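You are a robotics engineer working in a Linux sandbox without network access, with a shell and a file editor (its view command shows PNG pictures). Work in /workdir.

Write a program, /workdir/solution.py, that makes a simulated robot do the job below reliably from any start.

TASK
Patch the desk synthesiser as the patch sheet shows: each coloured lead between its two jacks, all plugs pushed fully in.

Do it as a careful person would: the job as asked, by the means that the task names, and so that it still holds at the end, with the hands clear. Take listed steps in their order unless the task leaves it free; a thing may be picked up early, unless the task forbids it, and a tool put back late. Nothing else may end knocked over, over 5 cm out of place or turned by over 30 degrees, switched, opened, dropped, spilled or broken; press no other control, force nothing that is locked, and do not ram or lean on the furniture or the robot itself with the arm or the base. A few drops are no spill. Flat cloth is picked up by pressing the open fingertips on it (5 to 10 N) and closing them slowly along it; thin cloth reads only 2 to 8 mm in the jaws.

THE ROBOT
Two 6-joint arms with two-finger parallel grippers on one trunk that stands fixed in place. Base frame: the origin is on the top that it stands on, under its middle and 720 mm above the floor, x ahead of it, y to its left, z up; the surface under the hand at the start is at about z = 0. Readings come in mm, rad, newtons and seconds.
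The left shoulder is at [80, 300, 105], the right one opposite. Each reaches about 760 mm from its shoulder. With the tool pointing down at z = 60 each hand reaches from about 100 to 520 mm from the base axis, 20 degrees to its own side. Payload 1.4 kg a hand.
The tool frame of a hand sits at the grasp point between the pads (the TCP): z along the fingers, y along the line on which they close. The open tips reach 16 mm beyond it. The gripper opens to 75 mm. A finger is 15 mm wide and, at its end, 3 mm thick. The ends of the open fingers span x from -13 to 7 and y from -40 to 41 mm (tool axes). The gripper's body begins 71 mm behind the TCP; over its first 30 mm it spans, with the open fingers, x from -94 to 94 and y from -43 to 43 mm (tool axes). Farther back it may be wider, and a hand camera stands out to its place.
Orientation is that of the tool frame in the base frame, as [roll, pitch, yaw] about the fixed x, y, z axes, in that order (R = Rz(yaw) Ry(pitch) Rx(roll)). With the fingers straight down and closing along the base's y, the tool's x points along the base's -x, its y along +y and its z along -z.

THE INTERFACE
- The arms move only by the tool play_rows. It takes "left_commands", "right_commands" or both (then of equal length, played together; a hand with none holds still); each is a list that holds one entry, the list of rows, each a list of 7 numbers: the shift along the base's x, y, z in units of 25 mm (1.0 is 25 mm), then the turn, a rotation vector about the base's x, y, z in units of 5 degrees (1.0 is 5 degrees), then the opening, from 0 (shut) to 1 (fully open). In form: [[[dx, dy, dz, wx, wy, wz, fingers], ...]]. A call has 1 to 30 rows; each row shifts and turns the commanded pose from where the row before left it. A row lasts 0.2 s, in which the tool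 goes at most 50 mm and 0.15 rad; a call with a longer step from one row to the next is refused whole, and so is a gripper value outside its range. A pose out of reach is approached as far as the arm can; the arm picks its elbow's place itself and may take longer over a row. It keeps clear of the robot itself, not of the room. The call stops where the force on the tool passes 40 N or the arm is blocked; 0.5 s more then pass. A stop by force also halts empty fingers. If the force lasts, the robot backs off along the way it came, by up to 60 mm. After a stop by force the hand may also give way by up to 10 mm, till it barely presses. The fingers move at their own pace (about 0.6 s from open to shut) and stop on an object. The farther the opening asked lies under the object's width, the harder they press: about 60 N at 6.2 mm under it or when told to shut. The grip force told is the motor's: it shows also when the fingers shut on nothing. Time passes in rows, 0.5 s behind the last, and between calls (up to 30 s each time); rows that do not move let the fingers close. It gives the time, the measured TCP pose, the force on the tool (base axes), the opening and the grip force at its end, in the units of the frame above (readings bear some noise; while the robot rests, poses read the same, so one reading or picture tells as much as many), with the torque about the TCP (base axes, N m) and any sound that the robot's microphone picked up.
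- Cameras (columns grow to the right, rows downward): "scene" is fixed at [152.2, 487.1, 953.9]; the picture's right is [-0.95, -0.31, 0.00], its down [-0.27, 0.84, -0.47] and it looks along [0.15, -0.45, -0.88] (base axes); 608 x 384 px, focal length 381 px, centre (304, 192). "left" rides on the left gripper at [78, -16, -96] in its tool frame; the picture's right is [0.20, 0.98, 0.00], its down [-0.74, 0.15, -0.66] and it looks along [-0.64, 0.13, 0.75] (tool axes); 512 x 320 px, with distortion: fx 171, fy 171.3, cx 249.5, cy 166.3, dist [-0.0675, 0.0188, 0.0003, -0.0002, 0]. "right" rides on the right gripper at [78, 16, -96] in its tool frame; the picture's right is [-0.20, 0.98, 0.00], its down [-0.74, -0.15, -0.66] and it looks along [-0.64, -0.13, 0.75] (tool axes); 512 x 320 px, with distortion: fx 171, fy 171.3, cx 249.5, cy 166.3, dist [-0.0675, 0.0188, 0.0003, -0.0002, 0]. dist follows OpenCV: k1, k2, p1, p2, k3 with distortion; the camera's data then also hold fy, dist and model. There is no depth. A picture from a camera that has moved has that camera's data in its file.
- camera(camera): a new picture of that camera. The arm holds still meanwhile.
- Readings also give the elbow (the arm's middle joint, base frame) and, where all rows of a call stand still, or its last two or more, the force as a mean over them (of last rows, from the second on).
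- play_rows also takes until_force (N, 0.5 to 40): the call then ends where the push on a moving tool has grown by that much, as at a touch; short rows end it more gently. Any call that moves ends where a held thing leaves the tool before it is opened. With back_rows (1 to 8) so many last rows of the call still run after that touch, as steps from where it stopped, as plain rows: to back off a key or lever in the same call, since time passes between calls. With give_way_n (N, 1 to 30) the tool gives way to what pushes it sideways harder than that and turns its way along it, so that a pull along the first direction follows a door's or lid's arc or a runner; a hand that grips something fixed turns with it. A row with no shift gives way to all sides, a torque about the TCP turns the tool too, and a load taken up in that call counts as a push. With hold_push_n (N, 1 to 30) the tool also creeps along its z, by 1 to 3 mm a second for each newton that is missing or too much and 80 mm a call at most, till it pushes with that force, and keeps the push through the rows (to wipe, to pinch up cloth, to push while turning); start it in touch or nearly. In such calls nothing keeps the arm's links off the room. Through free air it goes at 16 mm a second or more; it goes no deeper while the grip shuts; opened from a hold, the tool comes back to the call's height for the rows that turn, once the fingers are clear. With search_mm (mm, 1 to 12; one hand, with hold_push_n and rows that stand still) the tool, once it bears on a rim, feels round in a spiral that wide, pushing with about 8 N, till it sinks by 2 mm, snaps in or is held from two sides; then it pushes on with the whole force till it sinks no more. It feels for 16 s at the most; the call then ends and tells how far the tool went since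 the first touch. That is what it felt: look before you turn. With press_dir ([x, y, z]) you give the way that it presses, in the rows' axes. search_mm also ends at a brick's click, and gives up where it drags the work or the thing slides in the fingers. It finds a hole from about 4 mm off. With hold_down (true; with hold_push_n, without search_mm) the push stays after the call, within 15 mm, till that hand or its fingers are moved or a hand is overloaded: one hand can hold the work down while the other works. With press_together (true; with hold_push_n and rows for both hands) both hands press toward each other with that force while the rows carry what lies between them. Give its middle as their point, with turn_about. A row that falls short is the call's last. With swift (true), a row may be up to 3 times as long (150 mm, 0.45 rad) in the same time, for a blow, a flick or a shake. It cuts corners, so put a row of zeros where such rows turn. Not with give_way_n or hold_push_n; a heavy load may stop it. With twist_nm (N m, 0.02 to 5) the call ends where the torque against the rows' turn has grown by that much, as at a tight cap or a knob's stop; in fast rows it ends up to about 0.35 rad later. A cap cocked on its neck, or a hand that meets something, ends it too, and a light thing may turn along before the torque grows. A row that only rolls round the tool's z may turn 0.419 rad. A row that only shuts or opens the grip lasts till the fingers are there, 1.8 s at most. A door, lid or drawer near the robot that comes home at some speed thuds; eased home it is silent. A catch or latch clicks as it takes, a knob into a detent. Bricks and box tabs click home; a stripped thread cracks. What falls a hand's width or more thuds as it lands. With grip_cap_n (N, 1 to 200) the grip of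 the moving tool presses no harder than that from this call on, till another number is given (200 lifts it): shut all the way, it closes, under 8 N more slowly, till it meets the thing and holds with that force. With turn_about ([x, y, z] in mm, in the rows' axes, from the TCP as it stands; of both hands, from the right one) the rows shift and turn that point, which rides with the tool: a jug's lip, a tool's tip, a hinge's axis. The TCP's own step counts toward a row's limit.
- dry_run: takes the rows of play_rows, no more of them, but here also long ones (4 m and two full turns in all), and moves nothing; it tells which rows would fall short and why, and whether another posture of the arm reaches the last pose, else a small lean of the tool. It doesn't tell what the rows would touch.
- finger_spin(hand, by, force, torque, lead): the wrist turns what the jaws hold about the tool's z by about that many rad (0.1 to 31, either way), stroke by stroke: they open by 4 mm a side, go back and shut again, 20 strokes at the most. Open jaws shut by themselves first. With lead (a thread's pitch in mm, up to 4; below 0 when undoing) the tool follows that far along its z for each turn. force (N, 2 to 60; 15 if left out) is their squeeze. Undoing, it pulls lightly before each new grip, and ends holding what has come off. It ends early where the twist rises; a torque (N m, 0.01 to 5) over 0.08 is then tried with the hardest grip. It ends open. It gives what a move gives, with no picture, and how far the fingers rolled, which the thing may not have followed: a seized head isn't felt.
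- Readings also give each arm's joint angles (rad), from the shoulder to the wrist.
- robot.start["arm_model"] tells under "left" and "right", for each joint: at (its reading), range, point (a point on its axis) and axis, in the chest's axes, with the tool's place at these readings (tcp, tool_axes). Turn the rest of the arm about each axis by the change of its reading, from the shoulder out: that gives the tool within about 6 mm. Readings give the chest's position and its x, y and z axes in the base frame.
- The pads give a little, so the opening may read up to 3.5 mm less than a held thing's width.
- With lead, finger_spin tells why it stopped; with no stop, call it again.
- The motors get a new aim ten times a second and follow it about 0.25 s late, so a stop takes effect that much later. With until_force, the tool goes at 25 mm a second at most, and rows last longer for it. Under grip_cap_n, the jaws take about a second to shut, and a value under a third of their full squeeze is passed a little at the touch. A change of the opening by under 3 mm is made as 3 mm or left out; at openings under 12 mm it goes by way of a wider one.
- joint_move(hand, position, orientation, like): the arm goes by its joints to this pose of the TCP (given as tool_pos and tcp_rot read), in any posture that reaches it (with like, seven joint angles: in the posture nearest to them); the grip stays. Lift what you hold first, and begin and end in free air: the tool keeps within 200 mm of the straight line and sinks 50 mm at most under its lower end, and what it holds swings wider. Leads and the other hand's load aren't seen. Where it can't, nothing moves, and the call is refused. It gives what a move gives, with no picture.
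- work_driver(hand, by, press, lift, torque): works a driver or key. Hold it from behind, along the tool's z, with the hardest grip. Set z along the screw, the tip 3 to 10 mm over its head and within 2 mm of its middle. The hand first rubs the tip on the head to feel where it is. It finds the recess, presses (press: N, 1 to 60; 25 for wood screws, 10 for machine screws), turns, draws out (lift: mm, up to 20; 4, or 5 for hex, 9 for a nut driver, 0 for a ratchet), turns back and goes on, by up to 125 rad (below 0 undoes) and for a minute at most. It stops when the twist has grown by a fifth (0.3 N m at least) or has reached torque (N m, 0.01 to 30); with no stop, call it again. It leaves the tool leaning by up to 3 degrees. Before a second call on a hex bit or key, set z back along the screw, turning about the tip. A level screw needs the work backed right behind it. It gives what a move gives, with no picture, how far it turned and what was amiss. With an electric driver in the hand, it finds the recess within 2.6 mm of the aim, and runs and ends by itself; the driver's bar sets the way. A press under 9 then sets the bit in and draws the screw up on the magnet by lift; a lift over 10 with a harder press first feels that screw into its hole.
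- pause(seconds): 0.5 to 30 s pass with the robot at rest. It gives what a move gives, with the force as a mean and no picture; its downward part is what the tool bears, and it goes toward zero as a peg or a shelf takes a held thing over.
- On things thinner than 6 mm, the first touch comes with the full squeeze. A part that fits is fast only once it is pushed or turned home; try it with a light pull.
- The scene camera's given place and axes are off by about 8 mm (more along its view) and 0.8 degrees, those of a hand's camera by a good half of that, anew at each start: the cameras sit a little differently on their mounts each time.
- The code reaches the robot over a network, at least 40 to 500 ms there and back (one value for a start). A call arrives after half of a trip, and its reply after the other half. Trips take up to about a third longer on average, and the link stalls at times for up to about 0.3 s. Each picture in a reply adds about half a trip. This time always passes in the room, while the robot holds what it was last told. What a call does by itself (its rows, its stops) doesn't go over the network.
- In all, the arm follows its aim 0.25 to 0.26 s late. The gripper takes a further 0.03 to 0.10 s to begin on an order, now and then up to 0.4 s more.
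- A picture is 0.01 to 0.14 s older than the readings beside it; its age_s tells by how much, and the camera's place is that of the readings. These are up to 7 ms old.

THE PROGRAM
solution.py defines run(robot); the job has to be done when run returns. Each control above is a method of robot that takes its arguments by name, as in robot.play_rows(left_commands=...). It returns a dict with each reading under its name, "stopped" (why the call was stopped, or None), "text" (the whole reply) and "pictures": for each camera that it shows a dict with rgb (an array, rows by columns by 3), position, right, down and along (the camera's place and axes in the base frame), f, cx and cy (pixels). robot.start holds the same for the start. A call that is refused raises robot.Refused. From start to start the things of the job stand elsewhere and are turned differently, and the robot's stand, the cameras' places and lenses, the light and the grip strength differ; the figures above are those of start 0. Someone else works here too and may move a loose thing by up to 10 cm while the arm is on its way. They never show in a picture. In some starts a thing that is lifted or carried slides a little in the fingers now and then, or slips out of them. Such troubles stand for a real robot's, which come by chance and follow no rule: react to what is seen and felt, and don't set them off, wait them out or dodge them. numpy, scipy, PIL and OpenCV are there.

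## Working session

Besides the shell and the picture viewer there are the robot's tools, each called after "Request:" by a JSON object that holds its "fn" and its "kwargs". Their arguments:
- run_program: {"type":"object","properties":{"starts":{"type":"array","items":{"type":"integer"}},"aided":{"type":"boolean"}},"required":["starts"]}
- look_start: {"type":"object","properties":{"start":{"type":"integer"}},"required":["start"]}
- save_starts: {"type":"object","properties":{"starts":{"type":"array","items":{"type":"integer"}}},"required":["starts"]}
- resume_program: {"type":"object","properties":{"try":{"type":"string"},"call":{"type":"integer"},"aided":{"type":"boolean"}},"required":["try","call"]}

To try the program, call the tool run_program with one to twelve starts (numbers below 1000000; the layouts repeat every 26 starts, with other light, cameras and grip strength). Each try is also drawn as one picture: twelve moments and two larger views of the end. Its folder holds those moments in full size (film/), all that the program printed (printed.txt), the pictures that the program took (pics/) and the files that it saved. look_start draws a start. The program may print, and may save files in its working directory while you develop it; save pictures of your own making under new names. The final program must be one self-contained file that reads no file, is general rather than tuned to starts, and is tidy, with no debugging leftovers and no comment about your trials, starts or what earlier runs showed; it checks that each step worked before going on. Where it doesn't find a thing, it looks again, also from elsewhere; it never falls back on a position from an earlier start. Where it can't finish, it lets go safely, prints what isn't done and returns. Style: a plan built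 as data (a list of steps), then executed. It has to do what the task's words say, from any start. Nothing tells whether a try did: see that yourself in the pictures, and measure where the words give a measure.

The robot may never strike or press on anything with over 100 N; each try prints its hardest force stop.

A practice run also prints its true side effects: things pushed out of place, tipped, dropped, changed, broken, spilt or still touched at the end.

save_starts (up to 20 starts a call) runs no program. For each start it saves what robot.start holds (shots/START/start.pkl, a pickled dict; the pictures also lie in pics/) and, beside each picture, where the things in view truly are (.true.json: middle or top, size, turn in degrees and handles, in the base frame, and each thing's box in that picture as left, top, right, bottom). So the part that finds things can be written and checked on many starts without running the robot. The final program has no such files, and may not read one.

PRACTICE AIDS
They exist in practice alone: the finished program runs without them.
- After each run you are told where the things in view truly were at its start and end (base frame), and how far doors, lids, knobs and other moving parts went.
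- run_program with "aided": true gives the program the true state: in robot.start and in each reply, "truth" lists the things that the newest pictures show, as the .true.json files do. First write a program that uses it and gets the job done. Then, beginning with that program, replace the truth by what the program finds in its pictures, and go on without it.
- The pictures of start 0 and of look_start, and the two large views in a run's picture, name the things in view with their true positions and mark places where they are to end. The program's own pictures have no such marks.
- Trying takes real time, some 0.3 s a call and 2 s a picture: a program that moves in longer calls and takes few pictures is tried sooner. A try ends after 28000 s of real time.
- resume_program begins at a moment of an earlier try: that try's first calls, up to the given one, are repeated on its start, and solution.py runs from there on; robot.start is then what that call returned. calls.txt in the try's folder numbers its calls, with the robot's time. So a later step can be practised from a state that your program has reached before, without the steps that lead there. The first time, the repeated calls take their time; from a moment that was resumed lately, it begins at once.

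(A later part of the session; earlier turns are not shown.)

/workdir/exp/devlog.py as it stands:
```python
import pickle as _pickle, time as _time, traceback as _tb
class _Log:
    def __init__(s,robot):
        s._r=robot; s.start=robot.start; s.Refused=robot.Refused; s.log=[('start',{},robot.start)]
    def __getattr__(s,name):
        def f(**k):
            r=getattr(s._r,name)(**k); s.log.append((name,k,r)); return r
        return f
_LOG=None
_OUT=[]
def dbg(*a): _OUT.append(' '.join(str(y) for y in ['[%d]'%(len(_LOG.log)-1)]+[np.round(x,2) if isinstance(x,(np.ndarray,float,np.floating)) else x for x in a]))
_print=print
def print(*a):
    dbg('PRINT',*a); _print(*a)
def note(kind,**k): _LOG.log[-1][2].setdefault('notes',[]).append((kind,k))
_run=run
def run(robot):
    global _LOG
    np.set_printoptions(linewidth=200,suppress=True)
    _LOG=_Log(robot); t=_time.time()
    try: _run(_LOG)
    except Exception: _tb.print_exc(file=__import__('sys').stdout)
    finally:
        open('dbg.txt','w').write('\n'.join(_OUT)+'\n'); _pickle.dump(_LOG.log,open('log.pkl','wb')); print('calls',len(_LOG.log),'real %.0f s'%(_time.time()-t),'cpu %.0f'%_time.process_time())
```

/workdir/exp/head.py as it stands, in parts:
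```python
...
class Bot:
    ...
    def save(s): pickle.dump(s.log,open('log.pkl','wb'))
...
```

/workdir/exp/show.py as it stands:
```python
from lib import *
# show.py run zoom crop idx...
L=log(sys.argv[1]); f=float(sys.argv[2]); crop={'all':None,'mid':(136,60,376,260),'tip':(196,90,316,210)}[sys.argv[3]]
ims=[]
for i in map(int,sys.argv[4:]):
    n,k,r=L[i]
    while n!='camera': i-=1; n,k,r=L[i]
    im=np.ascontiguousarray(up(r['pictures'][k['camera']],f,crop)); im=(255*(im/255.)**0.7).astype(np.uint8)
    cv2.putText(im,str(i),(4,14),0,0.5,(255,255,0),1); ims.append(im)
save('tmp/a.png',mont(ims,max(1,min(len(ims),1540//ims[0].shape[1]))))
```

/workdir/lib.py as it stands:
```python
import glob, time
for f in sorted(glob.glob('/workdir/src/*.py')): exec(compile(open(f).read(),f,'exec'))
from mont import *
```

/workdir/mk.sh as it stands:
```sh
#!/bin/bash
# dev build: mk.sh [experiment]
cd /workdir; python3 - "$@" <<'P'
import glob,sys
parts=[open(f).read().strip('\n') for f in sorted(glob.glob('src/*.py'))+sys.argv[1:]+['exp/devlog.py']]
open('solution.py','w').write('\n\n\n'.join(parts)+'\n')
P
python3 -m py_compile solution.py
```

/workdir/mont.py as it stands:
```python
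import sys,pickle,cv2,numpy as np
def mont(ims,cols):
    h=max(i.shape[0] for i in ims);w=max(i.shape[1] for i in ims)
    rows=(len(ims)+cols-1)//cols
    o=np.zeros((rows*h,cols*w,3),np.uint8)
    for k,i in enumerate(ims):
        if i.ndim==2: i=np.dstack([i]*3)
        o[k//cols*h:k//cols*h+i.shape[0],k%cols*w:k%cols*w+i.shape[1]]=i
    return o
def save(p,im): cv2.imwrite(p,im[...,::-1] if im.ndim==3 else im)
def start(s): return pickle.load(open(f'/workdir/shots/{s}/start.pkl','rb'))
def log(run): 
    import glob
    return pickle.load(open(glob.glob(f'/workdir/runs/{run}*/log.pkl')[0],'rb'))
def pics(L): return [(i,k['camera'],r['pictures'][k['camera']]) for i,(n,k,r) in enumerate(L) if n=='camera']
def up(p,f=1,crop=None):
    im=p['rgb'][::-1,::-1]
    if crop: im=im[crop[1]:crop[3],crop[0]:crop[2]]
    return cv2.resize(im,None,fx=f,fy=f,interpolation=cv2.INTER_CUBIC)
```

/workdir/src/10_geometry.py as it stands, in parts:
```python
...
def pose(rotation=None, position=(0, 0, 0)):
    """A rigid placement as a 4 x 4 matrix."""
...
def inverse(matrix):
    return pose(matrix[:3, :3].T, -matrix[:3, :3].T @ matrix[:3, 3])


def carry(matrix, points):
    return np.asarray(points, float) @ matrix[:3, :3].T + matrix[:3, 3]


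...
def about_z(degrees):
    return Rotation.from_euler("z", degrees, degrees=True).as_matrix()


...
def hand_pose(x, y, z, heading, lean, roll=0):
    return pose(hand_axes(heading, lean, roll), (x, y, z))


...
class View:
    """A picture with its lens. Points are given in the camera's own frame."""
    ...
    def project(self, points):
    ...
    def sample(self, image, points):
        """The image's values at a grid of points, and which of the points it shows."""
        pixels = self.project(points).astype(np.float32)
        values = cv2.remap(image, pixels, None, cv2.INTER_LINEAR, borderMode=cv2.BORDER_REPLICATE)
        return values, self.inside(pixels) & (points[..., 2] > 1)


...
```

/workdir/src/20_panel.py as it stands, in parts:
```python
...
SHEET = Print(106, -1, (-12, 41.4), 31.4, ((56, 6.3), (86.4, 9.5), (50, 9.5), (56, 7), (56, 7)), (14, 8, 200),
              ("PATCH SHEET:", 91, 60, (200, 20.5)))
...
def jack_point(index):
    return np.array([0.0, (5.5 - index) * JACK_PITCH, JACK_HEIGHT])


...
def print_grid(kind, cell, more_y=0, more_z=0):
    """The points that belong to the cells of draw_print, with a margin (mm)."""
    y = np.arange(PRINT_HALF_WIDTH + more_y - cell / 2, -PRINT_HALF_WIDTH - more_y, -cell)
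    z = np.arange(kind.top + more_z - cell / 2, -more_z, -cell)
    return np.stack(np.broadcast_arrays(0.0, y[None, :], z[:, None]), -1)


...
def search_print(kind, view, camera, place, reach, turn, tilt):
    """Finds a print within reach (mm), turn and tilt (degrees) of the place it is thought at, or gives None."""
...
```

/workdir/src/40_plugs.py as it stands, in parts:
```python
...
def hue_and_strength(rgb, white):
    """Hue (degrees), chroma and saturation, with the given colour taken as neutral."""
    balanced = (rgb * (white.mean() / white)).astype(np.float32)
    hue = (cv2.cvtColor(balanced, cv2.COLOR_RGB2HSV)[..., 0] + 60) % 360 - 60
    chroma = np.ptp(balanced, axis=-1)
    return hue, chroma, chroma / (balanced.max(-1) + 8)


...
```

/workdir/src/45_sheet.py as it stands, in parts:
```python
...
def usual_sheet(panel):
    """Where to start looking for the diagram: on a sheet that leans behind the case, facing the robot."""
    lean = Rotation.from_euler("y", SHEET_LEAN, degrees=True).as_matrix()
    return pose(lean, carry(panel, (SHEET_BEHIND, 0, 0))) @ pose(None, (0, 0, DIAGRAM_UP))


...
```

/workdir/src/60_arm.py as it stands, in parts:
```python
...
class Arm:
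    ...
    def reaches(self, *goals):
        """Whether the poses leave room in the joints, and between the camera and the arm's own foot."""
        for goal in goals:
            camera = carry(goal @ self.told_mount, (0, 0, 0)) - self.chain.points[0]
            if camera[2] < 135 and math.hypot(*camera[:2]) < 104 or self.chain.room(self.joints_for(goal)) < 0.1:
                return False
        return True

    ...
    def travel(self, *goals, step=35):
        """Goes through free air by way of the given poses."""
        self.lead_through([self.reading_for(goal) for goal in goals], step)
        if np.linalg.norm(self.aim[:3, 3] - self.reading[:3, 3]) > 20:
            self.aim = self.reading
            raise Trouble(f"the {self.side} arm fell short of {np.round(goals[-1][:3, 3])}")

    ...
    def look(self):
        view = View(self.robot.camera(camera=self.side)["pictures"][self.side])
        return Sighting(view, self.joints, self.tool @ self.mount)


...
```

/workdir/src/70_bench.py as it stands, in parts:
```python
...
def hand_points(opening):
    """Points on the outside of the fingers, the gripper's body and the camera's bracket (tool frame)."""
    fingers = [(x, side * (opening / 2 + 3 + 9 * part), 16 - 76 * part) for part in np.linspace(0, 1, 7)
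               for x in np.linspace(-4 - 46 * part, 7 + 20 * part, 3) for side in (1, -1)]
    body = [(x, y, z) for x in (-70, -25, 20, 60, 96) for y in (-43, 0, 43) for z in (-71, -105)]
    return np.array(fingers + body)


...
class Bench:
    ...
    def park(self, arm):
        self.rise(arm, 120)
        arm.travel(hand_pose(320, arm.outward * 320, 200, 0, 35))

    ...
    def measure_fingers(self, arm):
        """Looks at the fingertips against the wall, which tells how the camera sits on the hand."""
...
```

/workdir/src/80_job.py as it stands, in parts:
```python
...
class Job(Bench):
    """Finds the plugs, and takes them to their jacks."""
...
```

View /workdir/tmp/a.png

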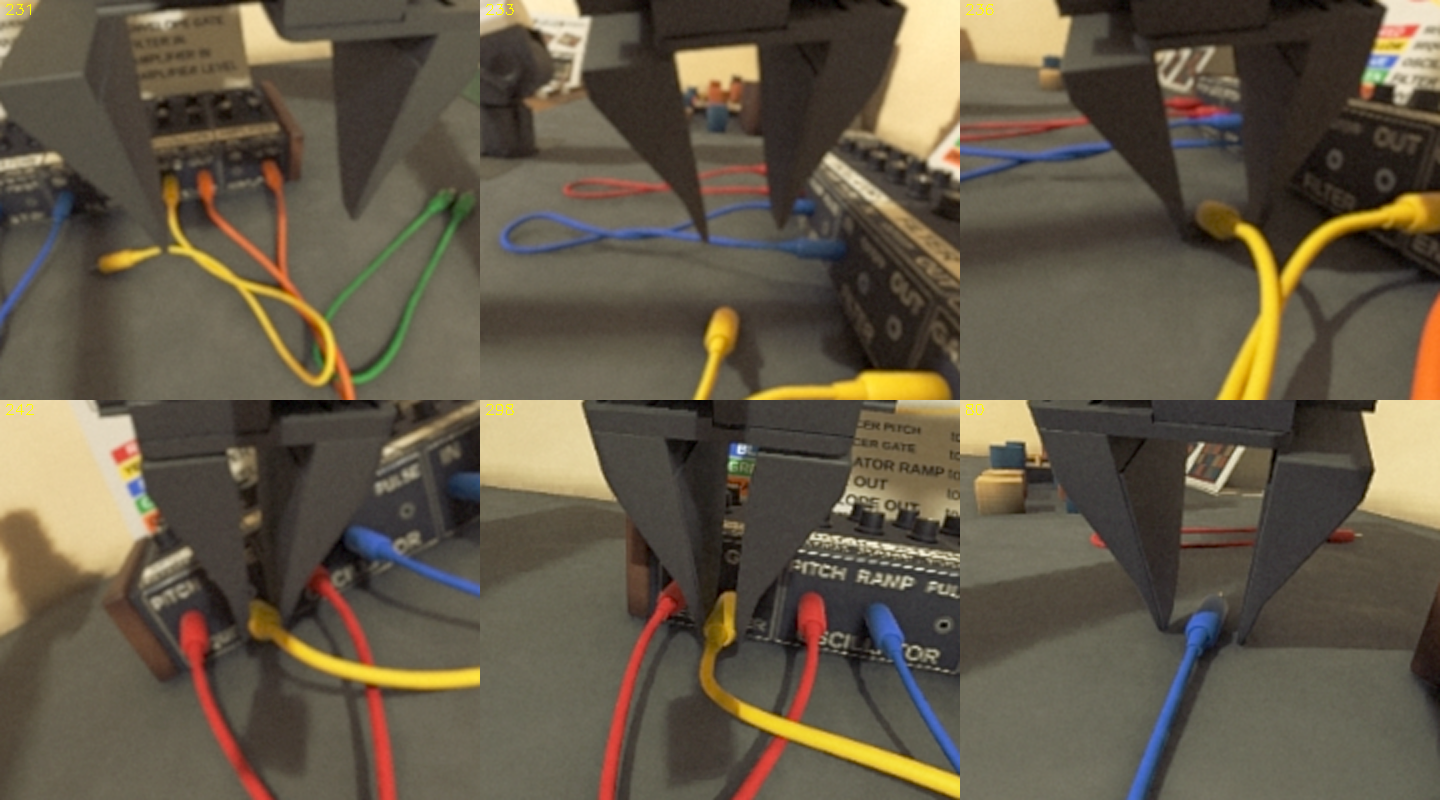

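```bash
cd /workdir; python3 exp/show.py 014_start24 1 all 40 150 153 161 261 263; python3 - <<'E'
from lib import *
a=cv2.imread('tmp/a.png')[...,::-1]
fs=sorted(glob.glob('runs/014_start24/film/*')); print(fs)
L=log('014_start7')
ims=[]
for i in (5,19,36):
    n,k,r=L[i]
    while n!='camera': i+=1; n,k,r=L[i]
    ims.append(up(r['pictures'][k['camera']]))
b=mont([L[0][2]['pictures']['scene']['rgb'],log('014_start24')[0][2]['pictures']['scene']['rgb']],2)
save('tmp/a.png',np.vstack([a,mont(ims,3)]))
E
```

```text
['runs/014_start24/film/00_0s.png', 'runs/014_start24/film/01_34s.png', 'runs/014_start24/film/02_67s.png', 'runs/014_start24/film/03_100s.png', 'runs/014_start24/film/04_130s.png', 'runs/014_start24/film/05_166s.png', 'runs/014_start24/film/06_222s.png', 'runs/014_start24/film/07_280s.png', 'runs/014_start24/film/08_349s.png', 'runs/014_start24/film/09_435s.png', 'runs/014_start24/film/10_542s.png', 'runs/014_start24/film/11_667s.png']
```

View /workdir/tmp/a.png

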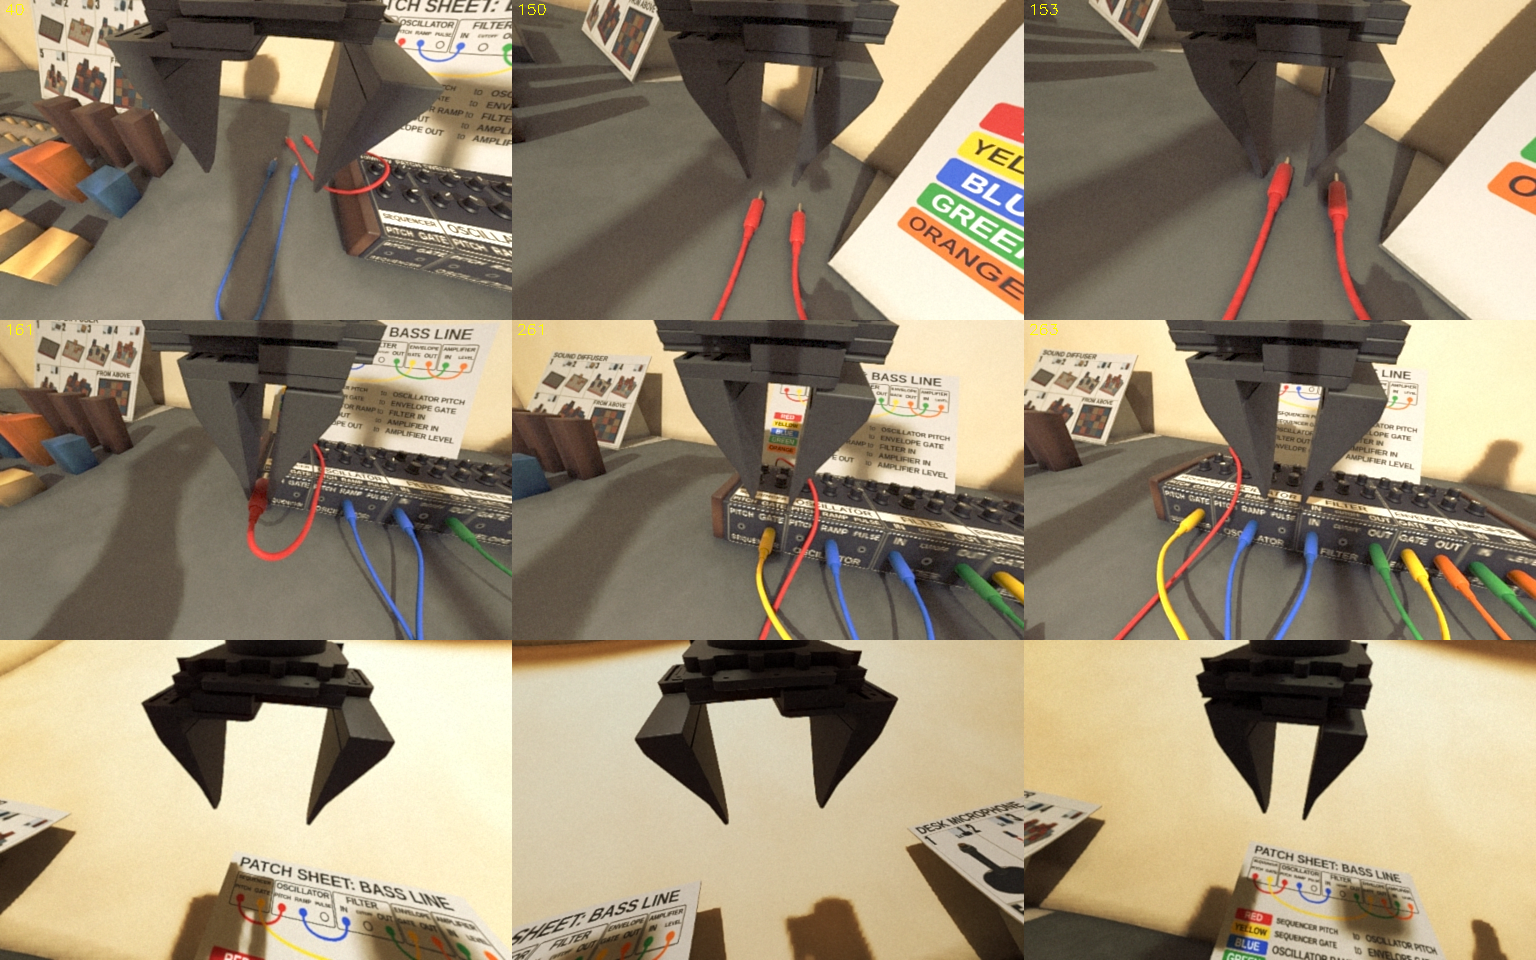

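```bash
cd /workdir; cat > /tmp/a.py <<'E'
from lib import *
np.set_printoptions(linewidth=220,suppress=True,precision=2)
L=log('014_start7')
P=pose(about_z(3.8),(282.7,107,0)); ims=[]; sheet=None
for i,s,p in pics(L):
    if i not in (5,7,19,36,39,42,45,57): continue
    v=View(p); f=search_print(SHEET,v,v.told,usual_sheet(P),130,12,6)
    if not f: print(i,'none'); continue
    im,_=v.sample(v.rgb,carry(inverse(f.camera),print_grid(SHEET,0.5)[100:180])); ims.append(im)
    rgb=v.rgb.astype(np.float32)+3
    patch = np.stack(np.broadcast_arrays(0.0, np.arange(-2.0, 3)[:, None], np.arange(-2.0, 3)), -1)
    for index in (6,10):
        dot,left,right=[np.median(v.sample(rgb,carry(inverse(f.camera),jack_point(index)+o+patch*z))[0],(0,1)) for o,z in (((0,0,0),1),((0,10.5,3),.4),((0,-10.5,3),.4))]
        print(i,index,dot,left,right,[round(x.item(),2) for x in hue_and_strength(dot[None,None],(left+right)/2)])
save('tmp/a.png',mont(ims,1))
E
python3 /tmp/a.py
```

```text
5 6 [151.3  128.55  91.8 ] [190.75 170.75 131.87] [113.13  90.4   58.55] [38.66, 3.98, 0.03]
5 10 [41.46 83.72 36.8 ] [103.29  84.21  58.22] [183.88 171.77 132.24] [136.04, 44.67, 0.51]
7 6 [129.84 107.    75.75] [164.64 145.1  105.42] [96.72 77.56 50.94] [-14.5, 3.47, 0.03]
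7 10 [39.18 73.94 33.94] [92.28 78.25 54.78] [158.87 145.68 108.29] [137.95, 37.05, 0.47]
36 6 [120.39 102.11  73.85] [160.89 142.3  104.46] [97.08 77.66 52.72] [266.33, 1.2, 0.01]
36 10 [42.04 67.75 29.23] [93.94 79.27 55.98] [153.23 143.9  106.56] [124.38, 28.17, 0.39]
39 6 [94.74 78.17 56.73] [129.69 110.02  78.86] [78.94 61.29 39.88] [234.36, 3.94, 0.05]
39 10 [20.56 39.15 14.12] [70.09 58.88 40.12] [70.58 58.33 38.03] [131.04, 21.04, 0.46]
42 6 [96.39 80.99 56.18] [118.39  99.09  68.45] [90.11 71.51 45.3 ] [216.39, 5.19, 0.06]
42 10 [36.34 70.18 29.76] [91.12 76.8  52.69] [150.83 137.13 102.8 ] [133.9, 36.24, 0.48]
45 6 [90.79 74.19 51.52] [136.13 114.33  83.6 ] [79.63 63.73 40.9 ] [24.45, 1.2, 0.01]
45 10 [31.97 57.37 24.95] [76.9  65.02 43.82] [136.25 121.19  89.41] [134.15, 28.07, 0.45]
57 6 [97.51 81.82 57.75] [147.66 127.65  94.11] [88.37 69.39 44.52] [203.96, 0.67, 0.01]
57 10 [112.58 107.7   72.2 ] [52.31 63.06 29.92] [171.69 152.88 122.85] [52.3, 5.92, 0.06]
```

View /workdir/tmp/a.png

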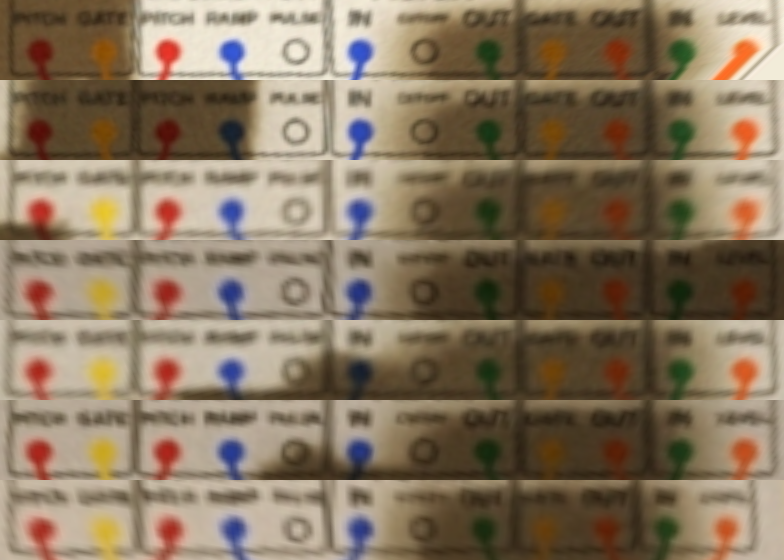

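```bash
cd /workdir; cat exp/layouts.py; python3 exp/layouts.py; ls -t tmp | head -3
```

```text
import sys; sys.path.insert(0,'/workdir')
from lib import *
import json,glob
def things(s):
    T={}
    for f in glob.glob(f'/workdir/shots/{s}/pics/*.true.json'):
        for t in json.load(open(f))['things']: T[(t['name'],tuple(t.get('centre',t.get('top',[0]))))]=t
    return list(T.values())
if __name__=='__main__':
  ims=[]
  col={'red':(255,0,0),'yellow':(200,200,0),'blue':(0,0,255),'green':(0,160,0),'orange':(255,128,0)}
  names=set()
  for s in range(26):
    im=np.full((230,380,3),255,np.uint8)
    P=lambda x,y:(int(190-y*.3),int(225-x*.3))
    for t in things(s):
        names.add(t['name'])
        c=t['centre'];n=t['name']
        if 'plug' in n:
            a=np.radians(t['yaw']+90);d=np.array([np.cos(a),np.sin(a)])*25
            cv2.line(im,P(*(c[:2]-d)),P(*(c[:2]+d*.5)),col[n.split()[0]],3)
        elif 'lead' in n: cv2.polylines(im,[np.array([P(*p[:2]) for p in t['corners']])],True,col[n.split()[0]],1)
        elif 'size' in t:
            a=np.radians(t['yaw']);u=np.array([np.cos(a),np.sin(a)])*t['size'][0]/2;v=np.array([-np.sin(a),np.cos(a)])*t['size'][1]/2
            cv2.polylines(im,[np.array([P(*(c[:2]+i*u+j*v)) for i,j in((1,1),(1,-1),(-1,-1),(-1,1))])],True,(0,0,0),1)
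        if s in(1,2) and 'sheet' in n: print(t)
    cv2.circle(im,P(80,300),10,(0,0,0));cv2.circle(im,P(80,-300),10,(0,0,0));cv2.putText(im,str(s),(5,220),0,.6,(0,0,0))
    ims.append(im)
  save('tmp/a.png',mont(ims,4)); print(names)
{'yellow patch lead', 'green patch lead', 'diffuser block', 'desk synthesiser', 'blue patch lead', 'new capsule', 'red plug', 'orange patch lead', 'blue plug', 'red patch lead', 'orange plug', 'yellow plug', 'green plug'}
a.png
cams.pkl
r.txt
```

View /workdir/tmp/a.png

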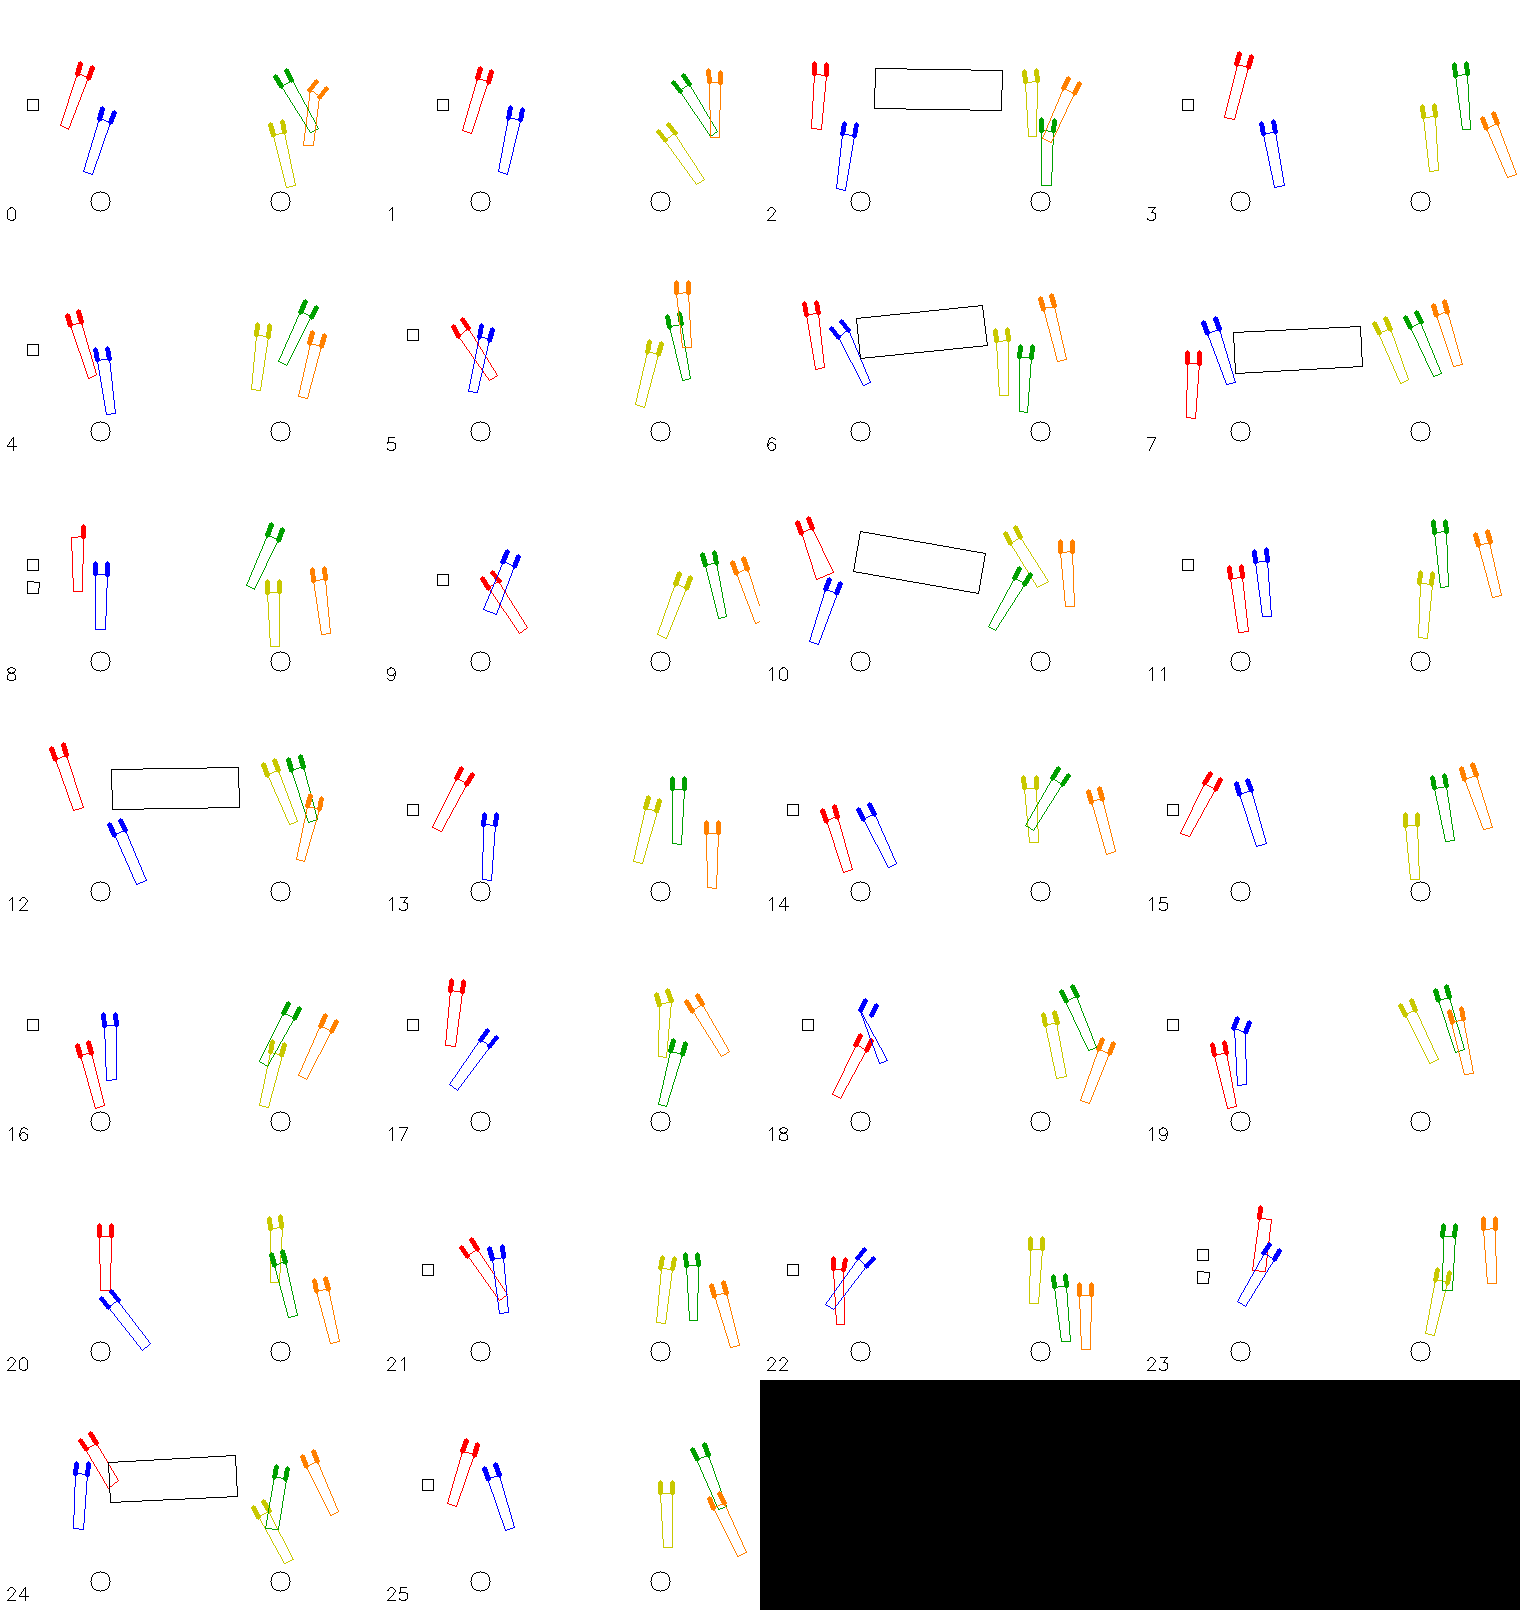

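```bash
cd /workdir; cat > exp/side.py <<'E'
def run(robot):
    job=Job(robot); L,R=job.arms
    for a in job.arms: job.park(a)
    job.measure_fingers(L); job.measure_fingers(R); job.busy=None
    L.fingers=28; L.travel(hand_pose(380,120,200,0,28)); R.fingers=75
    for x,y,z,h,l in ((330,-60,215,90,50),(300,-40,230,80,55)):
        g=hand_pose(x,y,z,h,l); dbg(R.reaches(g)); R.travel(g); R.look()
    L.travel(hand_pose(350,140,200,-90,28)); R.look()
    L.travel(hand_pose(350,140,200,60,28)); R.look()
E
./mk.sh exp/side.py
```

```text
(no output)
```

Request:
{"fn": "run_program", "kwargs": {"starts": [3], "aided": true}}

```text
start 3: the program ran to its end; ended at 29 s after 18 calls; force stops 0; side effects: none; picture: runs/015_start3/film.png
truly, at the start (base frame, mm): red patch lead middle [435.0, 315.0, 3.0]; red plug middle [559.0, 304.0, 6.0], turned -104.0 degrees; red plug middle [549.0, 265.0, 6.0], turned -104.0 degrees; yellow patch lead middle [263.0, -341.0, 3.0]; yellow plug middle [383.0, -310.0, 6.0], turned -85.0 degrees; yellow plug middle [387.0, -350.0, 6.0], turned -85.0 degrees; blue patch lead middle [210.0, 184.0, 3.0]; blue plug middle [326.0, 227.0, 6.0], turned -79.0 degrees; blue plug middle [334.0, 187.0, 6.0], turned -79.0 degrees; green patch lead middle [401.0, -448.0, 3.0]; green plug middle [521.0, -415.0, 6.0], turned -84.0 degrees; green plug middle [525.0, -455.0, 6.0], turned -84.0 degrees; orange patch lead middle [239.0, -576.0, 3.0]; orange plug middle [345.0, -513.0, 6.0], turned -68.0 degrees; orange plug middle [360.0, -550.0, 6.0], turned -68.0 degrees; diffuser block middle [400.0, 473.0, 53.0], turned -90.0 degrees
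truly, at the end (base frame, mm): red patch lead middle [435.0, 315.0, 3.0]; red plug middle [559.0, 304.0, 6.0], turned -104.0 degrees; red plug middle [549.0, 265.0, 6.0], turned -104.0 degrees; yellow patch lead middle [263.0, -341.0, 3.0]; yellow plug middle [383.0, -310.0, 6.0], turned -85.0 degrees; yellow plug middle [387.0, -350.0, 6.0], turned -85.0 degrees; blue patch lead middle [210.0, 184.0, 3.0]; blue plug middle [326.0, 227.0, 6.0], turned -79.0 degrees; blue plug middle [334.0, 187.0, 6.0], turned -79.0 degrees; green patch lead middle [401.0, -448.0, 3.0]; green plug middle [521.0, -415.0, 6.0], turned -84.0 degrees; green plug middle [525.0, -455.0, 6.0], turned -84.0 degrees; orange patch lead middle [239.0, -576.0, 3.0]; orange plug middle [345.0, -513.0, 6.0], turned -68.0 degrees; orange plug middle [360.0, -550.0, 6.0], turned -68.0 degrees; desk synthesiser middle [426.0, -57.0, 36.0], turned -93.0 degrees
Traceback (most recent call last):
  File "solution.py", line 1459, in run
    try: _run(_LOG)
         ~~~~^^^^^^
  File "solution.py", line 1436, in run
    L.travel(hand_pose(350,140,200,60,28)); R.look()
    ~~~~~~~~^^^^^^^^^^^^^^^^^^^^^^^^^^^^^^
  File "solution.py", line 689, in travel
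    self.lead_through([self.reading_for(goal) for goal in goals], step)
                       ~~~~~~~~~~~~~~~~^^^^^^
  File "solution.py", line 655, in reading_for
    raise Trouble(f"the {self.side} hand can't reach {np.round(goal[:3, 3])}")
<run_path>.Trouble: the left hand can't reach [350. 140. 200.]
calls 19 real 38 s cpu 1
```

```bash
cd /workdir; cat > /tmp/a.py <<'E'
from lib import *
L=log('015'); ims=[]
for i,s,p in pics(L)[-3:]:
    r=[q for _,_,q in L[:i] if 'left_tool_pos' in q][-1]
    T=pose(Rotation.from_euler('xyz',r['left_tcp_rot']).as_matrix(),r['left_tool_pos'])
    v=View(p); px=v.project(carry(inverse(v.told)@T,hand_points(28)))
    im=cv2.resize((255*(v.rgb/255.)**0.6).astype(np.uint8),None,fx=2,fy=2,interpolation=cv2.INTER_CUBIC)
    for q,h in zip(px,hand_points(28)): cv2.circle(im,tuple(int(x) for x in 2*q),2,(255,0,0) if h[1]<0 else (0,255,0),-1)
    ims.append(im[::-1,::-1][:,130:900])
save('tmp/a.png',mont(ims,2))
E
python3 /tmp/a.py
```

```text
(no output)
```

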